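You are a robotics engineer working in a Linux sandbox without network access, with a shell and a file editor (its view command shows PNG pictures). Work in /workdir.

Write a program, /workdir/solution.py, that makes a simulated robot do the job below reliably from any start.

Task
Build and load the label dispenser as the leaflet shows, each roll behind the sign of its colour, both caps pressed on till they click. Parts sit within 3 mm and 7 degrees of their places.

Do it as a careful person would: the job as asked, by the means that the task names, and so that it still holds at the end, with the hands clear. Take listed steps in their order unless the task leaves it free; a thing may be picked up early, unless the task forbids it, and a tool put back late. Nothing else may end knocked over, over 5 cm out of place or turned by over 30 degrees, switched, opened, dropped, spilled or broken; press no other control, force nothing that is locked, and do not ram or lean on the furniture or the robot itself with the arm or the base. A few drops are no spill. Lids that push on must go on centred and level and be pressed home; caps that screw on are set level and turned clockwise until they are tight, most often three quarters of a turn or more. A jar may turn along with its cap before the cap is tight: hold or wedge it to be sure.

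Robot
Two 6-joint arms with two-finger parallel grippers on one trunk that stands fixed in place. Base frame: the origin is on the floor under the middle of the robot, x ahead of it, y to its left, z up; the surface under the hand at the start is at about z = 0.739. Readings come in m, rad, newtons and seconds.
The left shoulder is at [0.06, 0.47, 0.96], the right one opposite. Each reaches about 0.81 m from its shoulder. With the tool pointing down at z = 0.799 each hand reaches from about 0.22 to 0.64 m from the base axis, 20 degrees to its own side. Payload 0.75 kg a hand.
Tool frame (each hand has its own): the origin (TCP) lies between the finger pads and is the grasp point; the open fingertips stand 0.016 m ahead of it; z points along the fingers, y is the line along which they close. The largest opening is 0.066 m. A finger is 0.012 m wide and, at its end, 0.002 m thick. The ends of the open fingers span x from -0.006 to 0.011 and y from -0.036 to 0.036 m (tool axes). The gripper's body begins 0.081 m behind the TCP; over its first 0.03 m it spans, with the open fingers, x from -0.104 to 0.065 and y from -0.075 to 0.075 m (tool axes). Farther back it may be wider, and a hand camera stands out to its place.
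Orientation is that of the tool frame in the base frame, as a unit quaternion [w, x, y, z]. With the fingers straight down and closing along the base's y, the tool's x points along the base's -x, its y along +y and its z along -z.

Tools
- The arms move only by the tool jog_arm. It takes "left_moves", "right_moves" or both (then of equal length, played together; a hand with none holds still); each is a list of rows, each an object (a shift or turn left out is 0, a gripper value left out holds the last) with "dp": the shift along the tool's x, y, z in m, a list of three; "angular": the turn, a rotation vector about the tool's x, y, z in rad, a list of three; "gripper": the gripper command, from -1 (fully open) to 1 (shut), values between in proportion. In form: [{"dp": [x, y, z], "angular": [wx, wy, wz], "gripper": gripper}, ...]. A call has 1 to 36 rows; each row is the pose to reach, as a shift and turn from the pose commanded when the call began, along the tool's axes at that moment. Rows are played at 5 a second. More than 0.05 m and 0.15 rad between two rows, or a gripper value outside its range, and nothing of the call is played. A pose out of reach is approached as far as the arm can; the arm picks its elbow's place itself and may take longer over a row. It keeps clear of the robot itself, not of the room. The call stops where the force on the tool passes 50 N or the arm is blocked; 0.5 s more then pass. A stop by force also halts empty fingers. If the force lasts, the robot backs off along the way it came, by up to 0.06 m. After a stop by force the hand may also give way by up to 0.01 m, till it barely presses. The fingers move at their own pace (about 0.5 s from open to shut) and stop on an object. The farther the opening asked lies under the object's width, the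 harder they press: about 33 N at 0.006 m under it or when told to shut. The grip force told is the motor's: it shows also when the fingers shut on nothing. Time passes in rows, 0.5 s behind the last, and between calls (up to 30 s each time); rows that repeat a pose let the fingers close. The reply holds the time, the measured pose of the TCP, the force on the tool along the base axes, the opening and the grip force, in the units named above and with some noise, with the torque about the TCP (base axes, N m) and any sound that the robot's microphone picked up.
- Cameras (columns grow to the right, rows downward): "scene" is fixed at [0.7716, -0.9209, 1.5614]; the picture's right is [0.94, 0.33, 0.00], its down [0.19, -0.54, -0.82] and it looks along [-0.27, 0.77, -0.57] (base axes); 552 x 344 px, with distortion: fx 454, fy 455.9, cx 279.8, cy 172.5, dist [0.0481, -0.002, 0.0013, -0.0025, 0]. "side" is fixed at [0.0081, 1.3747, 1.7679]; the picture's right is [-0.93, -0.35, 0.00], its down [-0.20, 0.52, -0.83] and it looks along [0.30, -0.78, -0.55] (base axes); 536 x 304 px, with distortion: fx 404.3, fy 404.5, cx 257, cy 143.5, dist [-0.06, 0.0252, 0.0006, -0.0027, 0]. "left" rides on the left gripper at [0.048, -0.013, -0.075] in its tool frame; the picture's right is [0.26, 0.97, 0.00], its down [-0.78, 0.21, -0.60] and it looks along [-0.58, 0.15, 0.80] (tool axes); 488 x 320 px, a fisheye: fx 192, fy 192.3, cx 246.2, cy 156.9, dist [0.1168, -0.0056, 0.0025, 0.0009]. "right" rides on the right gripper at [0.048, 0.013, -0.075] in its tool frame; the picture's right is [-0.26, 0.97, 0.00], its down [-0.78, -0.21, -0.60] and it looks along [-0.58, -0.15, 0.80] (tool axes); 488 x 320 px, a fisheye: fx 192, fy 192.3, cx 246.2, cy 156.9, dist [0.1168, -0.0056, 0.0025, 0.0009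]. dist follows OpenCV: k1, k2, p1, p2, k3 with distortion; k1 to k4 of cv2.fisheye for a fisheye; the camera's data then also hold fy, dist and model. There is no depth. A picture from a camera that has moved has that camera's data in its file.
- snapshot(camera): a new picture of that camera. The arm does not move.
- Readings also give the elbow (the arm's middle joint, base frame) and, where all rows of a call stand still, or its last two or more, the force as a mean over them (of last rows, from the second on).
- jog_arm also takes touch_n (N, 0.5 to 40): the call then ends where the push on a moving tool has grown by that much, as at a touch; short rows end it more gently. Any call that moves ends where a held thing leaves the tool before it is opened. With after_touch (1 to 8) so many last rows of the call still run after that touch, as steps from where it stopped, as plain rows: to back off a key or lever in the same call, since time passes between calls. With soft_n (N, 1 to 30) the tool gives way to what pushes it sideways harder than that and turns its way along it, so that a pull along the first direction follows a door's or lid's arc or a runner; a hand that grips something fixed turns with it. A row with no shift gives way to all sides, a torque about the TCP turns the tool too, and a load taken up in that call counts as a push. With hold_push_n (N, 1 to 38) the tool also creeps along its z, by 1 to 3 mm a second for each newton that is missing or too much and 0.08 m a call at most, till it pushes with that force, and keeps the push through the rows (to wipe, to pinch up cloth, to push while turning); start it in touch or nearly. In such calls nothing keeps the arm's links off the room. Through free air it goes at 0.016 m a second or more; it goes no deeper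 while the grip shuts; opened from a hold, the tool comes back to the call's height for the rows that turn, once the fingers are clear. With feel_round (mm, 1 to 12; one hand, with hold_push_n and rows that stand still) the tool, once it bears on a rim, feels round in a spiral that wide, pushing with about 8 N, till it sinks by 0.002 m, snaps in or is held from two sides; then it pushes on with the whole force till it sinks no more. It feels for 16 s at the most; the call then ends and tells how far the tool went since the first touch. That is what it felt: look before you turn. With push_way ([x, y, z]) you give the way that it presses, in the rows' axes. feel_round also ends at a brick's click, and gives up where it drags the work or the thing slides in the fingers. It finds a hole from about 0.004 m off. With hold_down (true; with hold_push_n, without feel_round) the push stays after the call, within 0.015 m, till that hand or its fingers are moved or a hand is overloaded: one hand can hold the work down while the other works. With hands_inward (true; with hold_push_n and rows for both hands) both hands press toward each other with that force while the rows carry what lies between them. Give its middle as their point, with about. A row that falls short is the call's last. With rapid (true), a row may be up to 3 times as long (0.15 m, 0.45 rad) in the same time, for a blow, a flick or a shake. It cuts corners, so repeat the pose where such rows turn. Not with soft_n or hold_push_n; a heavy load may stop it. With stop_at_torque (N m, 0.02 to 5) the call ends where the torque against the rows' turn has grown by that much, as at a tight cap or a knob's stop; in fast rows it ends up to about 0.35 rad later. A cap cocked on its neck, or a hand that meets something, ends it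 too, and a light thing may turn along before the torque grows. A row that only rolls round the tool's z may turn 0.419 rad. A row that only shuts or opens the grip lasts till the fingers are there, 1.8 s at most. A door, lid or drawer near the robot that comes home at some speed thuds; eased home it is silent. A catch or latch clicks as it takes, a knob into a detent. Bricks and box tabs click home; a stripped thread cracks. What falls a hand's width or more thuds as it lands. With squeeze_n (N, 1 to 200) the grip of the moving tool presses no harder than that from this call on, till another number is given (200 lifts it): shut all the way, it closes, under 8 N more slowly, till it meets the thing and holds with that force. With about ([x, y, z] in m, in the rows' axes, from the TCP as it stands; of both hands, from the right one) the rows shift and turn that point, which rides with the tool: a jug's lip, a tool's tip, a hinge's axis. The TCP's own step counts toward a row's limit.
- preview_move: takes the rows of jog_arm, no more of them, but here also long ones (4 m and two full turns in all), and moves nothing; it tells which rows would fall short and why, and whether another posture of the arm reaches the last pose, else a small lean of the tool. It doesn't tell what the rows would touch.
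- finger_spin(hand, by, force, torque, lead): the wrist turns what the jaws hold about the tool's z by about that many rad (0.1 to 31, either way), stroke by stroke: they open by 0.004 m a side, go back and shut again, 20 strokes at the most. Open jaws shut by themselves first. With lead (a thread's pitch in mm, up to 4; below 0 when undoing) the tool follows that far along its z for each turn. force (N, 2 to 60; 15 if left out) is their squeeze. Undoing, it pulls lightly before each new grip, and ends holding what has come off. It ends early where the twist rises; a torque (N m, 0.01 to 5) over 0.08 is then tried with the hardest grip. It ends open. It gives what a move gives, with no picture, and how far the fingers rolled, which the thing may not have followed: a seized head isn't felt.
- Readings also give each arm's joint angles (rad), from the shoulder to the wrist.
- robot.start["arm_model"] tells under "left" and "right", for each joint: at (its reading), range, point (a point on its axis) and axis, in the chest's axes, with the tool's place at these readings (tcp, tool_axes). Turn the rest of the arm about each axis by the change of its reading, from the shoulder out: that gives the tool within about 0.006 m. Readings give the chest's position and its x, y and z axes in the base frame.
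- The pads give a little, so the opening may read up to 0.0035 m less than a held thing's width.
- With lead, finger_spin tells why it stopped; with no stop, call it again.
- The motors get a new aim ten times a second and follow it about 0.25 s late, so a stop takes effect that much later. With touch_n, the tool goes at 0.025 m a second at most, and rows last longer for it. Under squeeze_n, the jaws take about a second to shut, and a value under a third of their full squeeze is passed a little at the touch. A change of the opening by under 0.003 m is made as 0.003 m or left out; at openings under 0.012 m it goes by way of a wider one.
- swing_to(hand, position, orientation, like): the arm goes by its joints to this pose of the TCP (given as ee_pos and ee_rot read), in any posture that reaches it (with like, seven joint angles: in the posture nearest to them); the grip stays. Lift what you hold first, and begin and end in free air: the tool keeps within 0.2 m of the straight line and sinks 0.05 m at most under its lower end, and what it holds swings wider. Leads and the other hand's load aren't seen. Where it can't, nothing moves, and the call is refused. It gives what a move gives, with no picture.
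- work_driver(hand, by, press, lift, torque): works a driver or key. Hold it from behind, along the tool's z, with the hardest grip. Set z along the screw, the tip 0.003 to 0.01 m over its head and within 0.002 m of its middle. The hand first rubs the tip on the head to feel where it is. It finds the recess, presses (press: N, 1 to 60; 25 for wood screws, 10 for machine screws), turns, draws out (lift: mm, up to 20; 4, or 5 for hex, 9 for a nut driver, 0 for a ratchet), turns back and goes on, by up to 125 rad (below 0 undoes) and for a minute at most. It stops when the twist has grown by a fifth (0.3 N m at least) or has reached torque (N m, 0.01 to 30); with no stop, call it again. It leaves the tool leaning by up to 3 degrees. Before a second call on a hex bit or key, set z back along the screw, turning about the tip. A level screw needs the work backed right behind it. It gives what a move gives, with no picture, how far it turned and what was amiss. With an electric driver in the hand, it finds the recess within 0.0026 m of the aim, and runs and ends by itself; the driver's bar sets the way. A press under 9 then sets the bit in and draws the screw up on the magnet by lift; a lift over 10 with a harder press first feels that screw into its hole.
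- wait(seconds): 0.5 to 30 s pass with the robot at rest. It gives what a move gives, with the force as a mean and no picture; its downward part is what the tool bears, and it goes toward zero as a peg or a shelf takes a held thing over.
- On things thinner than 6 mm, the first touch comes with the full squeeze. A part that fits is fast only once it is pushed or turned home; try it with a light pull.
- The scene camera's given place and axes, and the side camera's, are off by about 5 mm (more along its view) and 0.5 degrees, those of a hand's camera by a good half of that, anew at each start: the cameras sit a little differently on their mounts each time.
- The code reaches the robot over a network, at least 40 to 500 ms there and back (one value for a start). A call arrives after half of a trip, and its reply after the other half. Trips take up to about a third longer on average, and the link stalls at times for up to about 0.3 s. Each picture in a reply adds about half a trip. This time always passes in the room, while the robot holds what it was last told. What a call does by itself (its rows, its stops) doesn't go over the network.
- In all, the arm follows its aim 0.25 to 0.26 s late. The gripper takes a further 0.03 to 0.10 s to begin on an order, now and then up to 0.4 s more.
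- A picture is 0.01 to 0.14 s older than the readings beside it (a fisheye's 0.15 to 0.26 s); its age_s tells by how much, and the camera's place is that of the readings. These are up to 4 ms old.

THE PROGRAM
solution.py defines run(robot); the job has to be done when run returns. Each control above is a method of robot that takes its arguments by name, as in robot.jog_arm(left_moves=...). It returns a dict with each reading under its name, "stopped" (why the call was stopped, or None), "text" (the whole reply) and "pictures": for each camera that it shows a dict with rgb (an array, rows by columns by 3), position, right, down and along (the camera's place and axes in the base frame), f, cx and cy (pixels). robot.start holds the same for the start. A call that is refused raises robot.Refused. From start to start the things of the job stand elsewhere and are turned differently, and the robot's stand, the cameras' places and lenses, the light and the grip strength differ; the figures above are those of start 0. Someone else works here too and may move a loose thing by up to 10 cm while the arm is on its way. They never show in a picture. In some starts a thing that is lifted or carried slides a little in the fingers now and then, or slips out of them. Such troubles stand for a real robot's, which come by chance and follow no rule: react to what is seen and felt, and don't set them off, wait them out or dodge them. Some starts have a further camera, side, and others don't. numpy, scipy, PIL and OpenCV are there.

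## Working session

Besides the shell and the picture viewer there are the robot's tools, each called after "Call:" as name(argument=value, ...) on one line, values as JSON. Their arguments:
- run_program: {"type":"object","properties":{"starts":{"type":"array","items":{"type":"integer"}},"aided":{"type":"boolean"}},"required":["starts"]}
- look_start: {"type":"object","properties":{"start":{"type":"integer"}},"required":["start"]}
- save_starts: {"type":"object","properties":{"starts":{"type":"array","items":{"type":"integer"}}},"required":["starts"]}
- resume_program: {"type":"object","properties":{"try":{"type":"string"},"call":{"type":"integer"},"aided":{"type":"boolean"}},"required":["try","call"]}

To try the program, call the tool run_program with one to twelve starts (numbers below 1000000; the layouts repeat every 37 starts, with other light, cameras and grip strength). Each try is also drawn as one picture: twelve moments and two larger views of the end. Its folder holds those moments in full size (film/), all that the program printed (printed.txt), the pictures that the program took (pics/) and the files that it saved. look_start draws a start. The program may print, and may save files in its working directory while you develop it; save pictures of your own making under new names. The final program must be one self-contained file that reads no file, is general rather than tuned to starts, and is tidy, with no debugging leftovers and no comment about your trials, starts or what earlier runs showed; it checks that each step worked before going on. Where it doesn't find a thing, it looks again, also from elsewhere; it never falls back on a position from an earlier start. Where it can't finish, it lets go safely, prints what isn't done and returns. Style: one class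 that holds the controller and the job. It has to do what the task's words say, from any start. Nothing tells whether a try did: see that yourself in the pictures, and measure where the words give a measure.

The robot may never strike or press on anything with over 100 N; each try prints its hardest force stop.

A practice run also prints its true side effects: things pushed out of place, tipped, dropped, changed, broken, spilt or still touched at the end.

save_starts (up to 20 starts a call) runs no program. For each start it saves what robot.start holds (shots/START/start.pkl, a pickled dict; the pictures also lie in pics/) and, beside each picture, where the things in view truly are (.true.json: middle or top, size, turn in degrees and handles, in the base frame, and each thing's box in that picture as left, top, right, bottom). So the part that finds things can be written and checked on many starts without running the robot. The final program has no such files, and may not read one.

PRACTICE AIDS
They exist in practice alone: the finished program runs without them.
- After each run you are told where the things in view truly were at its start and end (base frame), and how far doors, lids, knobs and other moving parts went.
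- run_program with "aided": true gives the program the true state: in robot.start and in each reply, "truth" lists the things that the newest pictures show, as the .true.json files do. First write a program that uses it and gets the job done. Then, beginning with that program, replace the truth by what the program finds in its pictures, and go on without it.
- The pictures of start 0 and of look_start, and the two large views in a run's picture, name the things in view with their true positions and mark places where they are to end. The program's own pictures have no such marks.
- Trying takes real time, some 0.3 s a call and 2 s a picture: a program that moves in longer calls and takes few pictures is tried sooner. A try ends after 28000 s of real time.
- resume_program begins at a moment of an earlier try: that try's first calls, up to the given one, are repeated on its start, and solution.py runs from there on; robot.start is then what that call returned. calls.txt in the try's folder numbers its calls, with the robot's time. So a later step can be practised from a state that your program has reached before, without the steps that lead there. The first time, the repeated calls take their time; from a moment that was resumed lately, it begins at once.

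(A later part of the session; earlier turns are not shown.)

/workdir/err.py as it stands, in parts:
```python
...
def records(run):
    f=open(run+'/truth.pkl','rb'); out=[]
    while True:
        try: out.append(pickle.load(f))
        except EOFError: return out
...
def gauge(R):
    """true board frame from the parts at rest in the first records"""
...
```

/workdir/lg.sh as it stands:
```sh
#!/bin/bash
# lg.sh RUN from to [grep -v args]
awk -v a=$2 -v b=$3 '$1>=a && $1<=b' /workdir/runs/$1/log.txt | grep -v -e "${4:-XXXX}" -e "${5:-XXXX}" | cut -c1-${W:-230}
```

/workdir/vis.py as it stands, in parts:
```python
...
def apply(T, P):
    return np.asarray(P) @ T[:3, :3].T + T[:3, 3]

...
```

```bash
cd /workdir && ./lg.sh 021_start32 499 534 | cut -c1-240; cat show.py; cat multi.py
```

```text
499   look 152 l 639 0.88 [-0.6 0.1 -0.2 | 0 6 0] base [-0.3 0.0 0.0 | 0 -0 -0] w 52.6
499   SEAT red roll True 206 0.92 [-0.2 -0.9 1.0 | -0 -0 -1] 206 0.91 [-0.3 -0.5 1.5 | 14 -1 3]
499 plan green roll 0.3s cost 7.7 right at [-4.9  0.  27.6] dir [19.5  0. ] cam 87
504   look 153 r 971 0.89 [0.0 -0.0 -0.2 | -2 1 -1] base [-0.0 0.1 0.0 | 0 -0 0] w 63.8
504     sight green roll True 135 0.95 [1.0 -0.3 0.2 | 0 -0 -1] 135 0.98 [0.9 -0.2 1.4 | 3 0 -1] at [86.0 -180.3 34.7 | 0 -0 -1]
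505     settle [0.5 -0.3 -1.3 | -1 -1 0]
506   look 154 r 862 0.87 [0.1 0.1 0.0 | 2 0 2] base [0.1 0.1 0.0 | 0 -0 0] w 59.7
506     sight green roll True 155 0.74 [-0.2 0.3 0.3 | 0 0 -2] 155 0.95 [-0.3 -0.1 1.7 | 2 0 -2] at [85.7 -180.4 36.4 | 3 0 -2]
507     settle [-0.5 0.2 -0.6 | 1 -1 -3]
510   look 155 r 698 0.87 [-0.3 -0.2 0.1 | -2 -0 -2] base [0.2 0.1 0.0 | 0 -0 1] w 45.7
510     sight green roll True 126 0.92 [-0.4 0.1 -0.4 | 0 -0 -1] 126 0.92 [-0.4 0.2 -0.5 | 0 -0 -3] at [83.1 -179.2 87.3 | -9 12 -4]
510   TOOK green roll w 45.7 slip [-0.4 0.1 -1.9 | 0 -1 -1]
510 plan green roll 0.0s cost 11.4 right at [-5.3  0.1 25.7] dir [18.9 -0.6] cam 87
513   vantage left [ -5.4  62.9 140. ] 1.2s
514   look 156 l 930 0.9 [0.3 -0.5 0.3 | -0 -0 -1] base [-0.0 0.3 0.0 | 0 -0 -0] w 65.5
515   look 157 r 622 0.85 [0.3 0.0 0.1 | -1 -1 1] base [0.1 0.2 0.0 | 0 -0 -0] w 45.7
515     sight green roll True 253 0.72 [0.0 0.0 0.4 | 1 0 -1] 253 0.72 [0.0 0.0 0.4 | 6 0 -2] at [62.1 -60.2 119.6 | -5 -165 4]
517   look 158 l 931 0.9 [-0.0 0.0 -0.0 | 0 0 0] base [-0.1 0.3 0.1 | 0 -0 -1] w 65.5
518   look 159 r 635 0.82 [-0.1 -0.1 -0.1 | 1 0 -1] base [0.0 0.2 0.1 | 0 -0 -1] w 45.7
518     sight green roll True 213 0.72 [-0.0 0.0 -0.1 | 1 -0 -0] 213 0.74 [-0.0 0.1 -0.0 | 5 -0 1] at [62.6 -58.8 107.7 | 3 -170 4]
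521     settle [-1.2 -0.4 -3.1 | -6 7 -2] [1.3 -0.5 3.2 | -4 1 -1] [0.5 0.0 0.4 | 5 -1 -2]
527   LOWER 15:(0.6 0.6 16.5 F3) 11:(0.4 0.9 13.2 F3) 8:(-0.7 -1.3 4.3 F-0) 4:(1.7 0.8 5.4 F1) 1:(0.0 1.3 1.6 F1) -0:(0.1 1.3 1.5 F3)  3 -3 -0]
528   look 160 l 893 0.89 [0.0 0.0 -0.1 | 1 0 0] base [-0.1 0.3 0.1 | 0 -0 -1] w 65.5
529   look 161 r 592 0.91 [0.0 0.1 0.0 | -1 1 -0] base [-0.1 0.1 0.1 | 0 -0 -1] w 45.7
529     sight green roll True 176 0.79 [0.0 0.0 -0.1 | 0 0 -0] 176 0.79 [0.0 0.0 -0.1 | 1 0 -1] at [64.2 -58.7 83.3 | 2 -179 -1]
529   SUNK True [0.3 1.2 1.6 | 2 -0 0]
533   look 162 l 955 0.91 [0.0 -0.0 0.1 | -0 -0 -0] base [-0.2 0.2 0.1 | 0 -0 -1] w 65.5
534   look 163 r 748 0.86 [-0.3 -0.1 -0.1 | 0 0 1] base [-0.1 0.2 0.1 | 0 -0 -1] w 52.6
534   SEAT green roll False 252 0.81 [0.8 3.4 0.8 | 0 -0 1] 254 0.74 [1.1 3.4 1.2 | 0 -2 -0]
534 plan green roll 1.3s cost inf
534 TROUBLE Setback('no hand can bring the green roll to its place') 
# show.py run n1 n2 ... : overlays of kept views -> v/a.png   (env S scale, C cols, R=1 raw, CROP=x0,y0,x1,y1 in flipped picture)
import sys,os,pickle,glob
from job import *
def load(run,n):
    d=pickle.load(open(glob.glob(f'runs/{run}*/view{n:03d}.pkl')[0],'rb')); d['pic']['rgb']=cv2.imdecode(d['png'],1); return NS(**d)
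SOL={'board':BOARD,'base':BASE,**{n:k.solids for n,k,*_ in parts_list()}}
def scene(d):
    view=make_view(d.pic,d.mount,d.width); view.camera=d.camera
    T,w=d.tools[d.hand=='left']
    view.others=[(gripper(round(w)).solids,T)]
    return view,[(SOL[n],T_) for n,T_ in d.state.items()]
def overlay(d,s,raw=False):
    view,bodies=scene(d)
    im=(255*(d.pic['rgb'][:,:,::-1]/255.)**.7).astype(np.uint8); im=cv2.resize(im,None,fx=s,fy=s,interpolation=cv2.INTER_CUBIC)
    for k,n in enumerate(d.state):
        if raw: break
        e=visible_edges(view,bodies,k)
        if not len(e.P): continue
        uv=project(d.pic,apply(inv(d.camera)@bodies[k][1],e.P)); off,w=find_edges(*edge_profiles(view,uv,e.normal,e.contrast,2),2)
        for p,ok in zip(uv,(abs(off)<1)&(w>.3)):
            x,y=np.round((p+.5)*s-.5).astype(int); im[max(y,0):y+2,max(x,0):x+2]=((255,255,0) if n==d.held else (0,255,0)) if ok else (0,0,255)
    im=im[::-1,::-1].copy()
    if 'CROP' in os.environ:
        x0,y0,x1,y1=(int(int(v)*s) for v in os.environ['CROP'].split(',')); im=im[y0:y1,x0:x1].copy()
    return im
if __name__=='__main__':
    s=float(os.environ.get('S',1.5)); c=int(os.environ.get('C',2)); ims=[]
    for n in sys.argv[2:]:
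        im=overlay(load(sys.argv[1],int(n)),s,'R' in os.environ); cv2.putText(im,n,(4,16),0,.6,(255,255,255),2); ims.append(im)
    while len(ims)%c: ims.append(ims[0]*0)
    cv2.imwrite('v/a.png',np.vstack([np.hstack(ims[i:i+c]) for i in range(0,len(ims),c)]))
# multi.py run:n:name ... : crops round a thing, raw beside overlay
import sys
from show import *
s=float(os.environ.get('S',2)); R=int(os.environ.get('H',70)); ims=[]
for a in sys.argv[1:]:
    run,n,name=a.split(':'); d=load(run,int(n)); kind={n:k for n,k,*_ in parts_list()}[name]
    u,v=project(d.pic,apply(inv(d.camera)@d.state[name],kind.middle)); x,y=int((487-u)*s),int((319-v)*s); r=int(R*s)
    pair=[np.pad(overlay(d,s,raw),((4*r,4*r),(4*r,4*r),(0,0)))[y+3*r:y+5*r,x+4*r-int(r*.6):x+4*r+int(r*.6)] for raw in (True,False)]
    im=np.hstack(pair[:1 if "R" in os.environ else 2]).copy(); cv2.putText(im,a[-18:],(2,12),0,.4,(255,255,255)); ims.append(im)
c=int(os.environ.get('C',3))
while len(ims)%c: ims.append(ims[0]*0)
cv2.imwrite('v/a.png',np.vstack([np.hstack(ims[i:i+c]) for i in range(0,len(ims),c)]))
```

```bash
cd /workdir && cat vis.py
```

```text
import re
from functools import lru_cache
from itertools import product
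from types import SimpleNamespace as NS

import cv2
import numpy as np
from scipy.linalg import block_diag
from scipy.spatial.transform import Rotation

# ---------------------------------------------------------------- geometry (mm, rad)
def pose(p=(0, 0, 0), w=(0, 0, 0)):
    """A 4x4 transform from a shift and a rotation vector."""
    T = np.eye(4)
    T[:3, :3] = cv2.Rodrigues(np.asarray(w, float))[0]
    T[:3, 3] = p
    return T

def poses(p, w):
    """A stack of transforms from rows of shifts and rotation vectors."""
    T = np.tile(np.eye(4), (len(w), 1, 1))
    T[:, :3, :3], T[:, :3, 3] = Rotation.from_rotvec(w).as_matrix(), p
    return T

inv = np.linalg.inv

def twist(T):
    """The shift and the rotation vector of a transform, as one vector."""
    return np.r_[T[:3, 3], Rotation.from_matrix(T[:3, :3]).as_rotvec()]

def nudge(T, d):
    return T @ pose(d[:3], d[3:])

def apply(T, P):
    return np.asarray(P) @ T[:3, :3].T + T[:3, 3]

def unit(v):
    return v / np.maximum(np.linalg.norm(v, axis=-1, keepdims=True), 1e-12)

def shortfall(value, wanted):
    """A cost that rises from 0 to 1 as value falls from wanted to 0."""
    return np.maximum(1 - value / np.asarray(wanted), 0) ** 2

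def camera_pose(pic):
    T = np.eye(4)
    T[:3, :3] = Rotation.from_matrix(np.c_[pic['right'], pic['down'], pic['along']]).as_matrix()
    T[:3, 3] = np.asarray(pic['position']) * 1000
    return T

def distort(pic, x, y):
    k1, k2, p1, p2, k3 = pic['dist']
    r2 = x * x + y * y
    g = 1 + r2 * (k1 + r2 * (k2 + r2 * k3))
    return (x * g + 2 * p1 * x * y + p2 * (r2 + 2 * x * x),
            y * g + p1 * (r2 + 2 * y * y) + 2 * p2 * x * y)

def fisheye_radius(pic, th):
    k, t2 = pic['dist'], th * th
    return th * (1 + t2 * (k[0] + t2 * (k[1] + t2 * (k[2] + t2 * k[3]))))

def project(pic, P):
    """Pixels of points given in the camera's frame."""
    x, y, z = P[..., 0], P[..., 1], P[..., 2]
    if pic['model'] == 'fisheye':
        r = np.maximum(np.hypot(x, y), 1e-9)
        g = fisheye_radius(pic, np.arctan2(r, z)) / r
        x, y = x * g, y * g
    else:
        z = np.maximum(z, 0.6 * np.hypot(x, y) + 1e-6)
        x, y = distort(pic, x / z, y / z)
    return np.stack([pic['f'] * x + pic['cx'], pic['fy'] * y + pic['cy']], -1)

def rays(pic, uv):
    """Unit directions, in the camera's frame, of pixels."""
    x, y = (uv[..., 0] - pic['cx']) / pic['f'], (uv[..., 1] - pic['cy']) / pic['fy']
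    if pic['model'] == 'fisheye':
        r = np.maximum(np.hypot(x, y), 1e-9)
        table = np.linspace(0, 1.6, 800)
        th = np.interp(r, fisheye_radius(pic, table), table)
        return np.stack([np.sin(th) * x / r, np.sin(th) * y / r, np.cos(th)], -1)
    a, b = x, y
    for _ in range(6):
        da, db = distort(pic, a, b)
        a, b = a + x - da, b + y - db
    return unit(np.stack([a, b, np.ones_like(a)], -1))

# ---------------------------------------------------------------- shapes
def box(x, y, z, colour, side=None, edges='xyz'):
    """A block between the given limits; side is the colour of its upright faces, edges names those that are true."""
    lo, hi = np.sort(np.array([x, y, z], float), 1).T
    colour = np.array(colour, float)
    return NS(lo=lo, hi=hi, axis=None, colour=colour, side=colour if side is None else np.array(side, float), edges=edges)

def cylinder(axis, centre, radius, span, colour, side=None, edges='xyz'):
    """A cylinder along an axis; centre gives its two other coordinates, side the colour of its mantle."""
    limits = [(c - radius, c + radius) for c in centre]
    limits.insert(axis, span)
    solid = box(*limits, colour, side, edges)
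    solid.axis, solid.radius = axis, radius
    return solid

def surface(solids, step):
    """Points spread over the surfaces of solids."""
    points = []
    for s in solids:
        axes = [np.linspace(a, b, int((b - a) / step) + 2) for a, b in zip(s.lo, s.hi)]
        P = np.stack(np.meshgrid(*axes), -1).reshape(-1, 3)
        P = P[((P == s.lo) | (P == s.hi)).any(1)]
        if s.axis is not None:
            out = (P - (s.lo + s.hi) / 2) * (np.arange(3) != s.axis)
            P = P - out * np.maximum(1 - s.radius / np.maximum(np.linalg.norm(out, axis=1, keepdims=True), 1e-6), 0)
        points.append(P)
    return np.concatenate(points)

def cast_solid(s, o, d):
    """Distance along rays from o to a solid, and the normal where they meet it."""
    safe = np.where(np.abs(d) < 1e-9, 1e-9, d)
    a, b = (s.lo - o) / safe, (s.hi - o) / safe
    near, far = np.minimum(a, b), np.maximum(a, b)
    if s.axis is None:
        k = near.argmax(1)
        t0, t1 = near.max(1), far.min(1)
        return np.where((t0 < t1) & (t0 > 0), t0, np.inf), -np.eye(3)[k] * np.sign(safe)
    across = np.arange(3) != s.axis
    q, e = (o - (s.lo + s.hi) / 2) * across, d * across
    A, B = np.maximum((e * e).sum(1), 1e-12), e @ q
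    disc = B * B - A * (q @ q - s.radius ** 2)
    root = np.sqrt(np.maximum(disc, 0))
    m0, m1 = (-B - root) / A, (-B + root) / A
    t0, t1 = np.maximum(m0, near[:, s.axis]), np.minimum(m1, far[:, s.axis])
    normal = np.where((m0 > near[:, s.axis])[:, None], (q + e * m0[:, None]) / s.radius, -np.sign(safe) * ~across)
    return np.where((disc > 0) & (t0 < t1) & (t0 > 0), t0, np.inf), normal

def cast(bodies, eye, d):
    """Depth, colour and body index that rays from eye meet among (solids, pose) pairs."""
    depth = np.full(len(d), np.inf)
    colour = np.full((len(d), 3), 90.0)
    index = np.full(len(d), -1)
    for k, (solids, T) in enumerate(bodies):
        o, local = apply(inv(T), eye), d @ T[:3, :3]
        for s in solids:
            mid, reach = (s.lo + s.hi) / 2 - o, np.linalg.norm(s.hi - s.lo) / 2
            gap = mid @ mid - reach ** 2
            i = np.flatnonzero(local @ mid > np.sqrt(gap)) if gap > 0 else np.arange(len(d))
            if not len(i):
                continue
            t, n = cast_solid(s, o, local[i])
            hit = t < depth[i] - 1e-4
            i, n = i[hit], n[hit]
            flat = np.abs(n[:, 2 if s.axis is None else s.axis]) > 0.9
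            light = 0.62 + 0.38 * (n @ T[2, :3])
            depth[i], index[i] = t[hit], k
            colour[i] = np.where(flat[:, None], s.colour, s.side) * light[:, None]
    return depth, colour, index

def edge_points(solids, eye, step=2.0):
    """Points along the edges and outlines of solids seen from eye, their tangents, and whether their edge is short."""
    found = []

    def line(a, axis, s):
        length = s.hi[axis] - s.lo[axis]
        if length < 4 or 'xyz'[axis] not in s.edges:
            return
        n = max(int((length - 3) / step), 2)
        P = np.tile(a, (n, 1))
        P[:, axis] = s.lo[axis] + 1.5 + (np.arange(n) + 0.5) / n * (length - 3)
        found.append((P, np.tile(np.eye(3)[axis], (n, 1)), np.full(n, n == 2)))
    for s in solids:
        if not s.edges:
            continue
        thin = s.hi - s.lo < 0.5
        ends = [(s.hi[k],) if thin[k] else (s.lo[k], s.hi[k]) for k in range(3)]
        if s.axis is None:
            for axis in range(3):
                for u in ends[(axis + 1) % 3]:
                    for v in ends[(axis + 2) % 3]:
                        line(np.roll([0.0, u, v], axis), axis, s)
            continue
        mid = (s.lo + s.hi) / 2
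        u, v = np.eye(3)[(s.axis + 1) % 3], np.eye(3)[(s.axis + 2) % 3]
        a = np.linspace(0, 2 * np.pi, max(int(2 * np.pi * s.radius / step), 16), endpoint=False)[:, None]
        for end in ends[s.axis]:
            P = mid + s.radius * (np.cos(a) * u + np.sin(a) * v)
            P[:, s.axis] = end
            found.append((P, np.cos(a) * v - np.sin(a) * u, np.full(len(P), s.radius < 10)))
        x, y = (eye - mid) @ u, (eye - mid) @ v
        half = np.arccos(min(s.radius / max(np.hypot(x, y), 1e-6), 1))
        for b in np.arctan2(y, x) + np.array([half, -half]):
            line(mid + s.radius * (np.cos(b) * u + np.sin(b) * v), s.axis, s)
    return [np.concatenate(column) for column in zip(*found)]

# ---------------------------------------------------------------- the gripper
# The finger on the +y side as (z, x from, x to, y from, y to) sections; y counts from the pad.
FINGER = np.array([(-82, -25, 19, 7, 30), (-60, -27, 20, 7, 28), (-54, -27, 25, 7, 28), (-45, -24, 25, 6, 26),
                   (-38, -21, 20, 5, 24), (-25, -17, 17, 4, 19), (18, -2, 8.5, 0, 1)], float)
# The corners of that finger's outline as its own camera sees it.
OUTLINE = [(8.3, 0.6, 17.9), (-1.6, 0.1, 17.9), (-23.5, 6.0, -45), (16.9, 19.1, -25)]
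SLICES = (18, 14, 10, 5, 0, -6, -13, -25, -38, -45, -54, -60, -82)

def finger(z):
    return [np.interp(z, FINGER[:, 0], column) for column in FINGER[:, 1:].T]

def free_view(pic, mount, opening):
    """The pixels that show the room, not the rim of the lens or the hand's own fingers."""
    h, w = pic['rgb'].shape[:2]
    mask = np.zeros((h, w), np.uint8)
    if mount is not None:
        share = np.linspace(0, 1, 5)[:, None, None]
        a, b = np.triu_indices(8, 1)
        for ends, side in product(zip(SLICES, SLICES[1:]), (-1, 1)):
            P = np.array([(x, side * (opening / 2 + y), z) for z in ends for x in finger(z)[:2] for y in finger(z)[2:]])
            uv = project(pic, apply(inv(mount), (P[a] * share + P[b] * (1 - share)).reshape(-1, 3)))
            cv2.fillConvexPoly(mask, cv2.convexHull(np.round(uv).astype(np.int32)), 1)
        x, y = np.meshgrid(np.arange(w) - w / 2, np.arange(h) - h / 2)
        mask[np.hypot(x, y) > w / 2 - 2] = 1
    mask[[0, -1]] = mask[:, [0, -1]] = 1
    return cv2.dilate(mask, cv2.getStructuringElement(cv2.MORPH_ELLIPSE, (5, 5))) == 0

# ---------------------------------------------------------------- fitting shapes to a picture
def sample(image, uv):
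    shape = uv.shape[:-1] + image.shape[2:]
    if not uv.size:
        return np.zeros(shape, np.float32)
    flat = uv.reshape(-1, uv.shape[-2], 2).astype(np.float32)
    return cv2.remap(image, flat, None, cv2.INTER_LINEAR, borderMode=cv2.BORDER_CONSTANT).reshape(shape)

def features(rgb):
    """Brightness and two hues, on a logarithmic scale."""
    r, g, b = np.moveaxis(np.log(rgb + 15), -1, 0)
    return np.stack([(r + g + b) / 3, 2 * (r - g), r + g - 2 * b], -1).astype(np.float32)

def visible_edges(view, bodies, k, spacing=3.0):
    """The edge points of body k that stand out in a view.

    Their contrast is the step in features across them, and how much shadows may add to that in brightness."""
    (solids, T), C = bodies[k], view.camera
    P, along, short = edge_points(solids, apply(inv(T), C[:3, 3]))
    M = inv(C) @ T
    Q = apply(M, P)
    uv = project(view.pic, Q)
    step = project(view.pic, Q + 0.2 * along @ M[:3, :3].T) - uv
    pace = np.linalg.norm(step, axis=1) * np.where(short, 20, 10)
    i = np.flatnonzero((np.diff(np.floor(np.cumsum(np.minimum(pace / spacing, 1))), prepend=0) > 0)
                       & (sample(view.free, uv) > 0.99))
    normal = unit(step[i])[:, ::-1] * (1, -1)
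    d = rays(view.pic, np.concatenate([uv[i], uv[i] + 1.2 * normal, uv[i] - 1.2 * normal])) @ C[:3, :3].T
    depth, colour, _ = cast(bodies + view.others, C[:3, 3], d)
    (depth, ahead, behind), look = depth.reshape(3, len(i)), features(colour).reshape(3, len(i), 3)
    gap = np.abs(np.minimum(ahead, 1e4) - np.minimum(behind, 1e4))
    contrast = np.c_[look[1] - look[2], np.select([gap < 6, gap < 5e3], [0.2, 0.5], 1.5)]
    ok = (depth > np.linalg.norm(Q[i], axis=1) - 1.0) & ((np.linalg.norm(contrast[:, :3], axis=1) > 0.25) | (gap > 5e3))
    return NS(P=P[i][ok], normal=normal[ok], contrast=contrast[ok], owner=np.full(ok.sum(), k))

def edge_profiles(view, uv, normal, contrast, reach):
    """How steeply the picture steps at half-pixel offsets along each normal, and how strongly in the expected way."""
    line = uv[:, None] + np.arange(-2 * reach - 2, 2 * reach + 3)[:, None] / 2 * normal[:, None]
    side = (normal[:, ::-1] * (1, -1))[:, None]
    rgb = sum(sample(view.rgb, line + s * side) for s in (-1, 0, 1)) / 3
    slope = np.linalg.norm(rgb[:, 4:] - rgb[:, :-4], axis=2) * (sample(view.free, line)[:, 2:-2] > 0.5)
    level = np.linalg.norm(rgb[:, 4:] + rgb[:, :-4], axis=2) / 2
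    step = (features(rgb[:, 4:]) - features(rgb[:, :-4])) / 0.6
    wanted, leeway = contrast[:, None, :3], contrast[:, None, 3:]
    wanted = wanted + np.clip(step - wanted, -leeway, leeway) * (1, 0, 0)
    size = np.hypot(np.linalg.norm(wanted, axis=2), 0.15)
    likeness = np.maximum((step * wanted).sum(2), 0) / np.maximum(np.linalg.norm(step, axis=2) * size, (step ** 2).sum(2) + 1e-6)
    return np.stack([slope, np.minimum(slope / (level + 40), 0.25) * likeness ** 2])

def find_edges(slope, strength, reach):
    """The offset of the likeliest edge in each profile, and its strength from 0 to 1."""
    offsets = np.arange(-2 * reach, 2 * reach + 1) / 2
    peak = (slope[:, 1:-1] >= slope[:, :-2]) & (slope[:, 1:-1] > slope[:, 2:])
    merit = np.sqrt(strength[:, 1:-1]) * peak * np.exp(-0.7 * (offsets[1:-1] / reach) ** 2)
    j, n = merit.argmax(1) + 1, np.arange(len(slope))
    a, b, c = slope[n, j - 1], slope[n, j], slope[n, j + 1]
    offset = offsets[j] + 0.25 * np.clip((a - c) / np.minimum(a - 2 * b + c, -1e-6), -1, 1)
    return offset, np.clip((strength[n, j] - 0.02) / 0.06, 0, 1) * (merit.max(1) > 0)

def pixel_slopes(pic, Q, normal):
    """Pixels along each normal per mm that a point moves in the camera's frame."""
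    uv = project(pic, Q)
    return np.stack([((project(pic, Q + 0.1 * e) - uv) * normal).sum(1) * 10 for e in np.eye(3)], 1)

def make_view(pic, mount=None, opening=66.0):
    return NS(pic=pic, others=[], rgb=cv2.GaussianBlur(pic['rgb'].astype(np.float32), (0, 0), 0.6),
              free=free_view(pic, mount, opening).astype(np.float32))

def match_colours(view, C, bodies, spread, rounds=7, count=1500, seed=0):
    """Coarse search for the camera's pose by the pattern of colours.

    spread(z) turns standard normal numbers into a camera pose; gives the best pose and its correlation."""
    rng = np.random.default_rng(seed)
    h, w = view.free.shape
    uv = np.stack(np.meshgrid(np.arange(-60, w + 60, 3.0), np.arange(-60, h + 60, 3.0)), -1).reshape(-1, 2)
    d = rays(view.pic, uv) @ C[:3, :3].T
    depth, colour, _ = cast(bodies, C[:3, 3], d)
    P = C[:3, 3] + d * np.minimum(depth, 1e4)[:, None]
    keep = rng.permutation(np.flatnonzero((np.abs(P[:, 0]) < 180) & (np.abs(P[:, 1]) < 420)))[:900]
    if len(keep) < 100:
        return C, 0.0
    P, colour = P[keep].astype(np.float32), colour[keep]
    want, seen = features(colour), features(view.rgb)
    mean, cov = np.zeros(6), np.eye(6)
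    for k in range(rounds):
        blur = max(5 * 0.7 ** k, 1.0)
        image = cv2.GaussianBlur(seen * view.free[..., None], (0, 0), blur)
        image /= cv2.GaussianBlur(view.free, (0, 0), blur)[..., None] + 1e-3
        Z = rng.multivariate_normal(mean, cov, count if k < 2 else count // 3)
        cameras = np.array([spread(z) for z in Z], np.float32)
        uv = project(view.pic, (P - cameras[:, None, :3, 3]) @ cameras[:, :3, :3])
        weight = sample(view.free, uv)[..., None]
        total = weight.sum(1, keepdims=True) + 1e-3
        a, b = sample(image, uv), want[None]
        a, b = ((v - (v * weight).sum(1, keepdims=True) / total) * weight for v in (a, b))
        score = (a * b).sum((1, 2)) / np.sqrt((a * a).sum((1, 2)) * (b * b).sum((1, 2)) + 1e-6)
        score *= np.minimum(total[:, 0, 0] / 150, 1)
        order = np.argsort(-score)[:25]
        share = np.linspace(1, 0.1, len(order)) ** 2
        mean = np.average(Z[order], 0, share)
        cov = np.cov(Z[order].T, aweights=share) * 1.2 + 0.15 * cov * (k > 0) + 1e-4 * np.eye(6)
    return spread(Z[order[0]]), float(score[order[0]])

def motion_slopes(pic, Q, normal, frame):
    """Pixels along each normal per unit of the six motions of the points Q about a frame."""
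    G = pixel_slopes(pic, Q, normal)
    return np.c_[G @ frame[:3, :3], np.cross(Q - frame[:3, 3], G) @ frame[:3, :3]]

def search_edges(strength, J, x, reach):
    """The step from x, sought far and wide, that brings the most edge points onto edges."""
    rng = np.random.default_rng(0)
    strength = np.clip((strength - 0.02) / 0.1, 0, 1).astype(np.float32)
    strength = np.sqrt(strength) - 0.5 * np.sqrt(strength).mean(1, keepdims=True)
    mean, cov = -x, np.eye(len(x)) * 1.3
    rows = np.arange(len(J))[:, None]
    for blur in np.geomspace(reach / 3, 1.5, 6):
        image = cv2.GaussianBlur(strength, (2 * int(2.5 * blur) + 1, 1), blur) * (blur / 3 + 0.5)
        Z = np.r_[[mean, 0 * mean], rng.multivariate_normal(mean, cov, 700)]
        at = np.round(2 * (J @ Z.T + reach)).astype(int)
        gain = np.where((at >= 0) & (at < image.shape[1]), image[rows, np.clip(at, 0, image.shape[1] - 1)], 0)
        score = gain.sum(0) / np.sqrt(len(J)) - 0.08 * ((Z + x) ** 2).sum(1)
        best = Z[np.argsort(-score)[:16]]
        share = np.linspace(1, 0.1, len(best)) ** 2
        mean, cov = np.average(best, 0, share), 1.3 * np.cov(best.T, aweights=share) + 0.15 * cov
    return mean

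def align(edges, spread, reaches, noise=1.0):
    """Fits the motions spread @ x, x being standard normal, for which a model's edges lie on those of pictures.

    edges(motions, reach) gives the edge points' profiles, how they move and how plainly they should show.
    Gives the motions, their covariance, the number of edge points and the share of them that were found."""
    eye = np.eye(len(spread))
    x, cov = np.zeros(len(spread)), eye
    for reach in reaches:
        (slope, strength), J, plain = edges(spread @ x, reach)
        J = J @ spread
        if len(J) < 4:
            match = 0.0
            break
        if reach > 5:
            x = x + search_edges(strength, J, x, reach)
            continue
        offset, weight = find_edges(slope, strength, reach)
        step = np.zeros(len(x))
        for scale in (reach / 2, reach / 3, reach / 4, reach / 4):
            w = weight * np.sqrt(plain) / (1 + ((offset - J @ step) / scale) ** 2) / noise ** 2
            cov = inv(J.T @ (J * w[:, None]) + eye)
            step = cov @ (J.T @ (w * offset) - x)
        x = x + step
        match = np.average(weight * (np.abs(offset - J @ step) < 1.0), weights=plain)
    return NS(twists=(spread @ x).reshape(-1, 6), cov=spread @ cov @ spread.T, seen=len(J), match=match)

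def fit_mount(pic, mount, opening):
    """Where the camera truly sits on the tool, from the outlines of the open fingers."""
    view = make_view(pic)
    front, back, heel, flank = np.array(OUTLINE, float)
    P, along, inside = [], [], []
    for side in (-1, 1):
        for a, b, share in ((front, back, np.linspace(0.3, 0.7, 4)), (back, heel, np.linspace(0.06, 0.9, 30)),
                            (front, flank, np.linspace(0.1, 0.85, 24))):
            for out, value in ((P, a + (b - a) * share[:, None]), (along, a + (b - a) * (share[:, None] + 0.01)),
                               (inside, np.tile((front + back + heel + flank) / 4, (len(share), 1)))):
                out.append((value + (0, opening / 2, 0)) * (1, side, 1))
    P, along, inside = (np.concatenate(v) for v in (P, along, inside))
    def edges(x, reach):
        M = inv(nudge(mount, x))
        Q = apply(M, P)
        uv = project(pic, Q)
        normal = unit(project(pic, apply(M, along)) - uv)[:, ::-1] * (1, -1)
        normal *= np.sign(((uv - project(pic, apply(M, inside))) * normal).sum(1))[:, None]
        return edge_profiles(view, uv, normal, np.eye(4)[:1], reach), -motion_slopes(pic, Q, normal, np.eye(4)), np.ones(len(P))
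    fit = align(edges, np.diag([1.8, 1.8, 3.5, 0.005, 0.005, 0.005]), (24, 8, 3, 2, 2))
    return nudge(mount, fit.twists[0])

def track(views, bodies, used, motions, reaches, noise=1.0):
    """Fits motions of (solids, pose) bodies to the edges that those numbered in used show in views.

    A motion is (numbers of the bodies that it moves, its frame, its 6x6 spread in that frame)."""
    memory = [NS(x=None) for _ in views]

    def edges(x, reach):
        places, frames, profiles = np.array([T for _, T in bodies]), [], []
        for (members, F, _), d in reversed(list(zip(motions, x.reshape(-1, 6)))):
            places[members] = nudge(F, d) @ inv(F) @ places[members]
            frames.insert(0, nudge(F, d))
        for view, last in zip(views, memory):
            if last.x is None or (np.abs(last.J) @ np.abs(x - last.x)).max(initial=0) > 4:
                moved = [(solids, T) for (solids, _), T in zip(bodies, places)]
                sets = [vars(visible_edges(view, moved, k)) for k in used]
                vars(last).update({key: np.concatenate([s[key] for s in sets]) for key in sets[0]}, x=x)
            M = (inv(view.camera) @ places)[last.owner]
            Q = np.einsum('nij,nj->ni', M[:, :3, :3], last.P) + M[:, :3, 3]
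            last.J = np.hstack([motion_slopes(view.pic, Q, last.normal, inv(view.camera) @ F) * np.isin(last.owner, members)[:, None]
                                for (members, _, _), F in zip(motions, frames)])
            profiles.append(edge_profiles(view, project(view.pic, Q), last.normal, last.contrast, reach))
        contrast = np.concatenate([last.contrast for last in memory])
        plain = np.clip(1.25 * np.linalg.norm(contrast[:, :3], axis=1) - 0.6 * contrast[:, 3], 0.12, 1)
        return np.concatenate(profiles, 1), np.concatenate([last.J for last in memory]), plain
    return align(edges, block_diag(*(spread for _, _, spread in motions)), reaches, noise)

# ---------------------------------------------------------------- seeking a part by its colours
def clues(view, bodies, solids):
    """How much better each solid's colours explain the pixels of a view than the bodies do, and the bodies' depth."""
    h, w = view.free.shape
    uv = np.stack(np.meshgrid(np.arange(0.5, w, 2), np.arange(0.5, h, 2)), -1)
    eye, d = view.camera[:3, 3], rays(view.pic, uv).reshape(-1, 3) @ view.camera[:3, :3].T
    depth, colour, _ = cast(bodies + view.others, eye, d)
    inside = (np.abs(eye + d * np.minimum(depth, 1e4)[:, None] + (10, 0, 0)) < (175, 430, 400)).all(1)
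    cell = np.arange(len(d)).reshape(uv.shape[:2]).repeat(2, 0).repeat(2, 1)[:h, :w]
    depth, known, trusted, seen = depth[cell], features(colour)[cell], inside[cell] * view.free, features(view.rgb)
    if trusted.any():
        seen -= np.median((seen - known)[trusted > 0], 0)
        light = cv2.blur(np.clip(seen - known, -0.3, 0.3) * trusted[..., None], (91, 91))
        seen -= light / (cv2.blur(trusted, (91, 91))[..., None] + 0.05)

    def misfit(wanted, darker, brighter):
        off = seen - wanted
        shade = (off[..., 0] - np.clip(off[..., 0], -darker, brighter)) / 0.3
        hue = np.linalg.norm(off[..., 1:], axis=-1) / (0.4 + 0.3 * np.linalg.norm(wanted[..., 1:], axis=-1))
        return np.minimum(shade ** 2 + hue ** 2, 1).astype(np.float32)
    strange = cv2.erode(misfit(known, 0.2, 0), np.ones((2, 2), np.uint8))
    own = [np.minimum(misfit(features(s.colour), 0.3, 0.2), misfit(features(s.side), 0.55, 0.25)) for s in solids]
    return (np.where(trusted, strange, 0.05) - own) * view.free, depth

def hunt(views, bodies, solids, place, seeds, steps):
    """The likeliest poses of solids that stand among bodies, best first, each with its score.

    place(X) gives poses and their odds for rows of numbers; the search climbs from the rows seeds by steps."""
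    rng = np.random.default_rng(0)
    points = np.concatenate([np.c_[P, np.full(len(P), k)] for k, P in enumerate(surface([s], 4) for s in solids)])
    points = rng.permutation(points)[:120]
    maps = [clues(view, bodies, solids) for view in views]

    def rate(X, points):
        (T, odds), score = place(X), 0
        for view, (gain, depth) in zip(views, maps):
            M = (inv(view.camera) @ T).astype(np.float32)
            Q = points[:, :3].astype(np.float32) @ M[:, :3, :3].swapaxes(1, 2) + M[:, None, :3, 3]
            uv = np.clip(project(view.pic, Q), 0, np.array(depth.shape[::-1]) - 1)
            u, v = np.moveaxis(np.round(uv).astype(int), -1, 0)
            shown = depth[v, u] > np.linalg.norm(Q, axis=2) - 5
            uv -= uv.mean(1, keepdims=True)
            size = np.abs(np.linalg.det(uv.swapaxes(1, 2) @ uv / len(points))) ** 0.25
            score += (gain[points[:, 3].astype(int), v, u] * shown).mean(1) * size
        return score * odds
    X = seeds[np.argsort(-rate(seeds, points[:30]))[:600]]
    for scale in np.geomspace(1.5, 0.2, 12):
        trials = X + rng.normal(size=(7, *X.shape)) * (rng.random((7, *X.shape)) < 0.7) * steps * scale
        trials[0] = X
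        scores = rate(np.concatenate(trials), points).reshape(7, -1)
        order = np.argsort(-scores.max(0))[:max(2 * len(X) // 3, 60)]
        X, scores = trials[scores.argmax(0), range(len(X))][order], scores.max(0)[order]
    found = []
    for k, x in enumerate(X):
        if all(np.abs((x - X[n]) / np.maximum(steps, 0.01)).max() > 1.5 for n in found):
            found.append(k)
    return list(zip(place(X[found])[0], scores[found]))[:5]
```

```bash
cd /workdir && R=1 S=1.4 python3 show.py 021_start9 8 9 10 11 && python3 - <<'E'
from err import *
R=records('runs/021_start9'); G=gauge(R)
for c,t,cam,truth,O,state in R[6:13]:
    print(c,cam,[ (apply(inv(G),np.array(x['centre'])*1000).round(1)) for x in truth if x['name']=='divider plate'][-1:], apply(state['divider 1'],(0,0,27.5)))
print([x for x in R[8][3] if x['name']=='divider plate'])
E
```

```text
21 left [array([ 75.2, 192.5,  27.4])] [ 75.  192.5  27.5]
23 left [array([ 75.2, 192.5,  27.4])] [ 74.8 192.4  27.5]
27 left [array([ 69.2, 189.4,  51.4])] [ 72.8 189.8  79.1]
31 left [array([-142.7,  -27.7,  152.4])] [-127.   -28.7  175.8]
34 right [array([-142.7,  -27.7,  152.4])] [-127.   -28.6  175.9]
38 right [array([-142.7,  -27.7,  152.4])] [-127.   -28.6  175.9]
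45 left [array([-143.7,  -28.7,  153.4])] [-128.3  -29.6  177.6]
[{'name': 'divider plate', 'centre': [0.513, 0.353, 0.785], 'size': [0.005, 0.1, 0.055], 'yaw': -91.0, 'tilt': 0, 'foot_top_z': [0.758, 0.813]}, {'name': 'divider plate', 'centre': [0.512, 0.308, 0.785], 'size': [0.005, 0.1, 0.055], 'yaw': -91.0, 'tilt': 0, 'foot_top_z': [0.758, 0.813]}, {'name': 'divider plate', 'centre': [0.511, 0.263, 0.785], 'size': [0.005, 0.1, 0.055], 'yaw': -91.0, 'tilt': 0, 'foot_top_z': [0.758, 0.813]}, {'name': 'divider plate', 'centre': [0.505, 0.215, 0.809], 'size': [0.005, 0.1, 0.055], 'yaw': -91.0, 'tilt': 6, 'foot_top_z': [0.776, 0.842]}]
```

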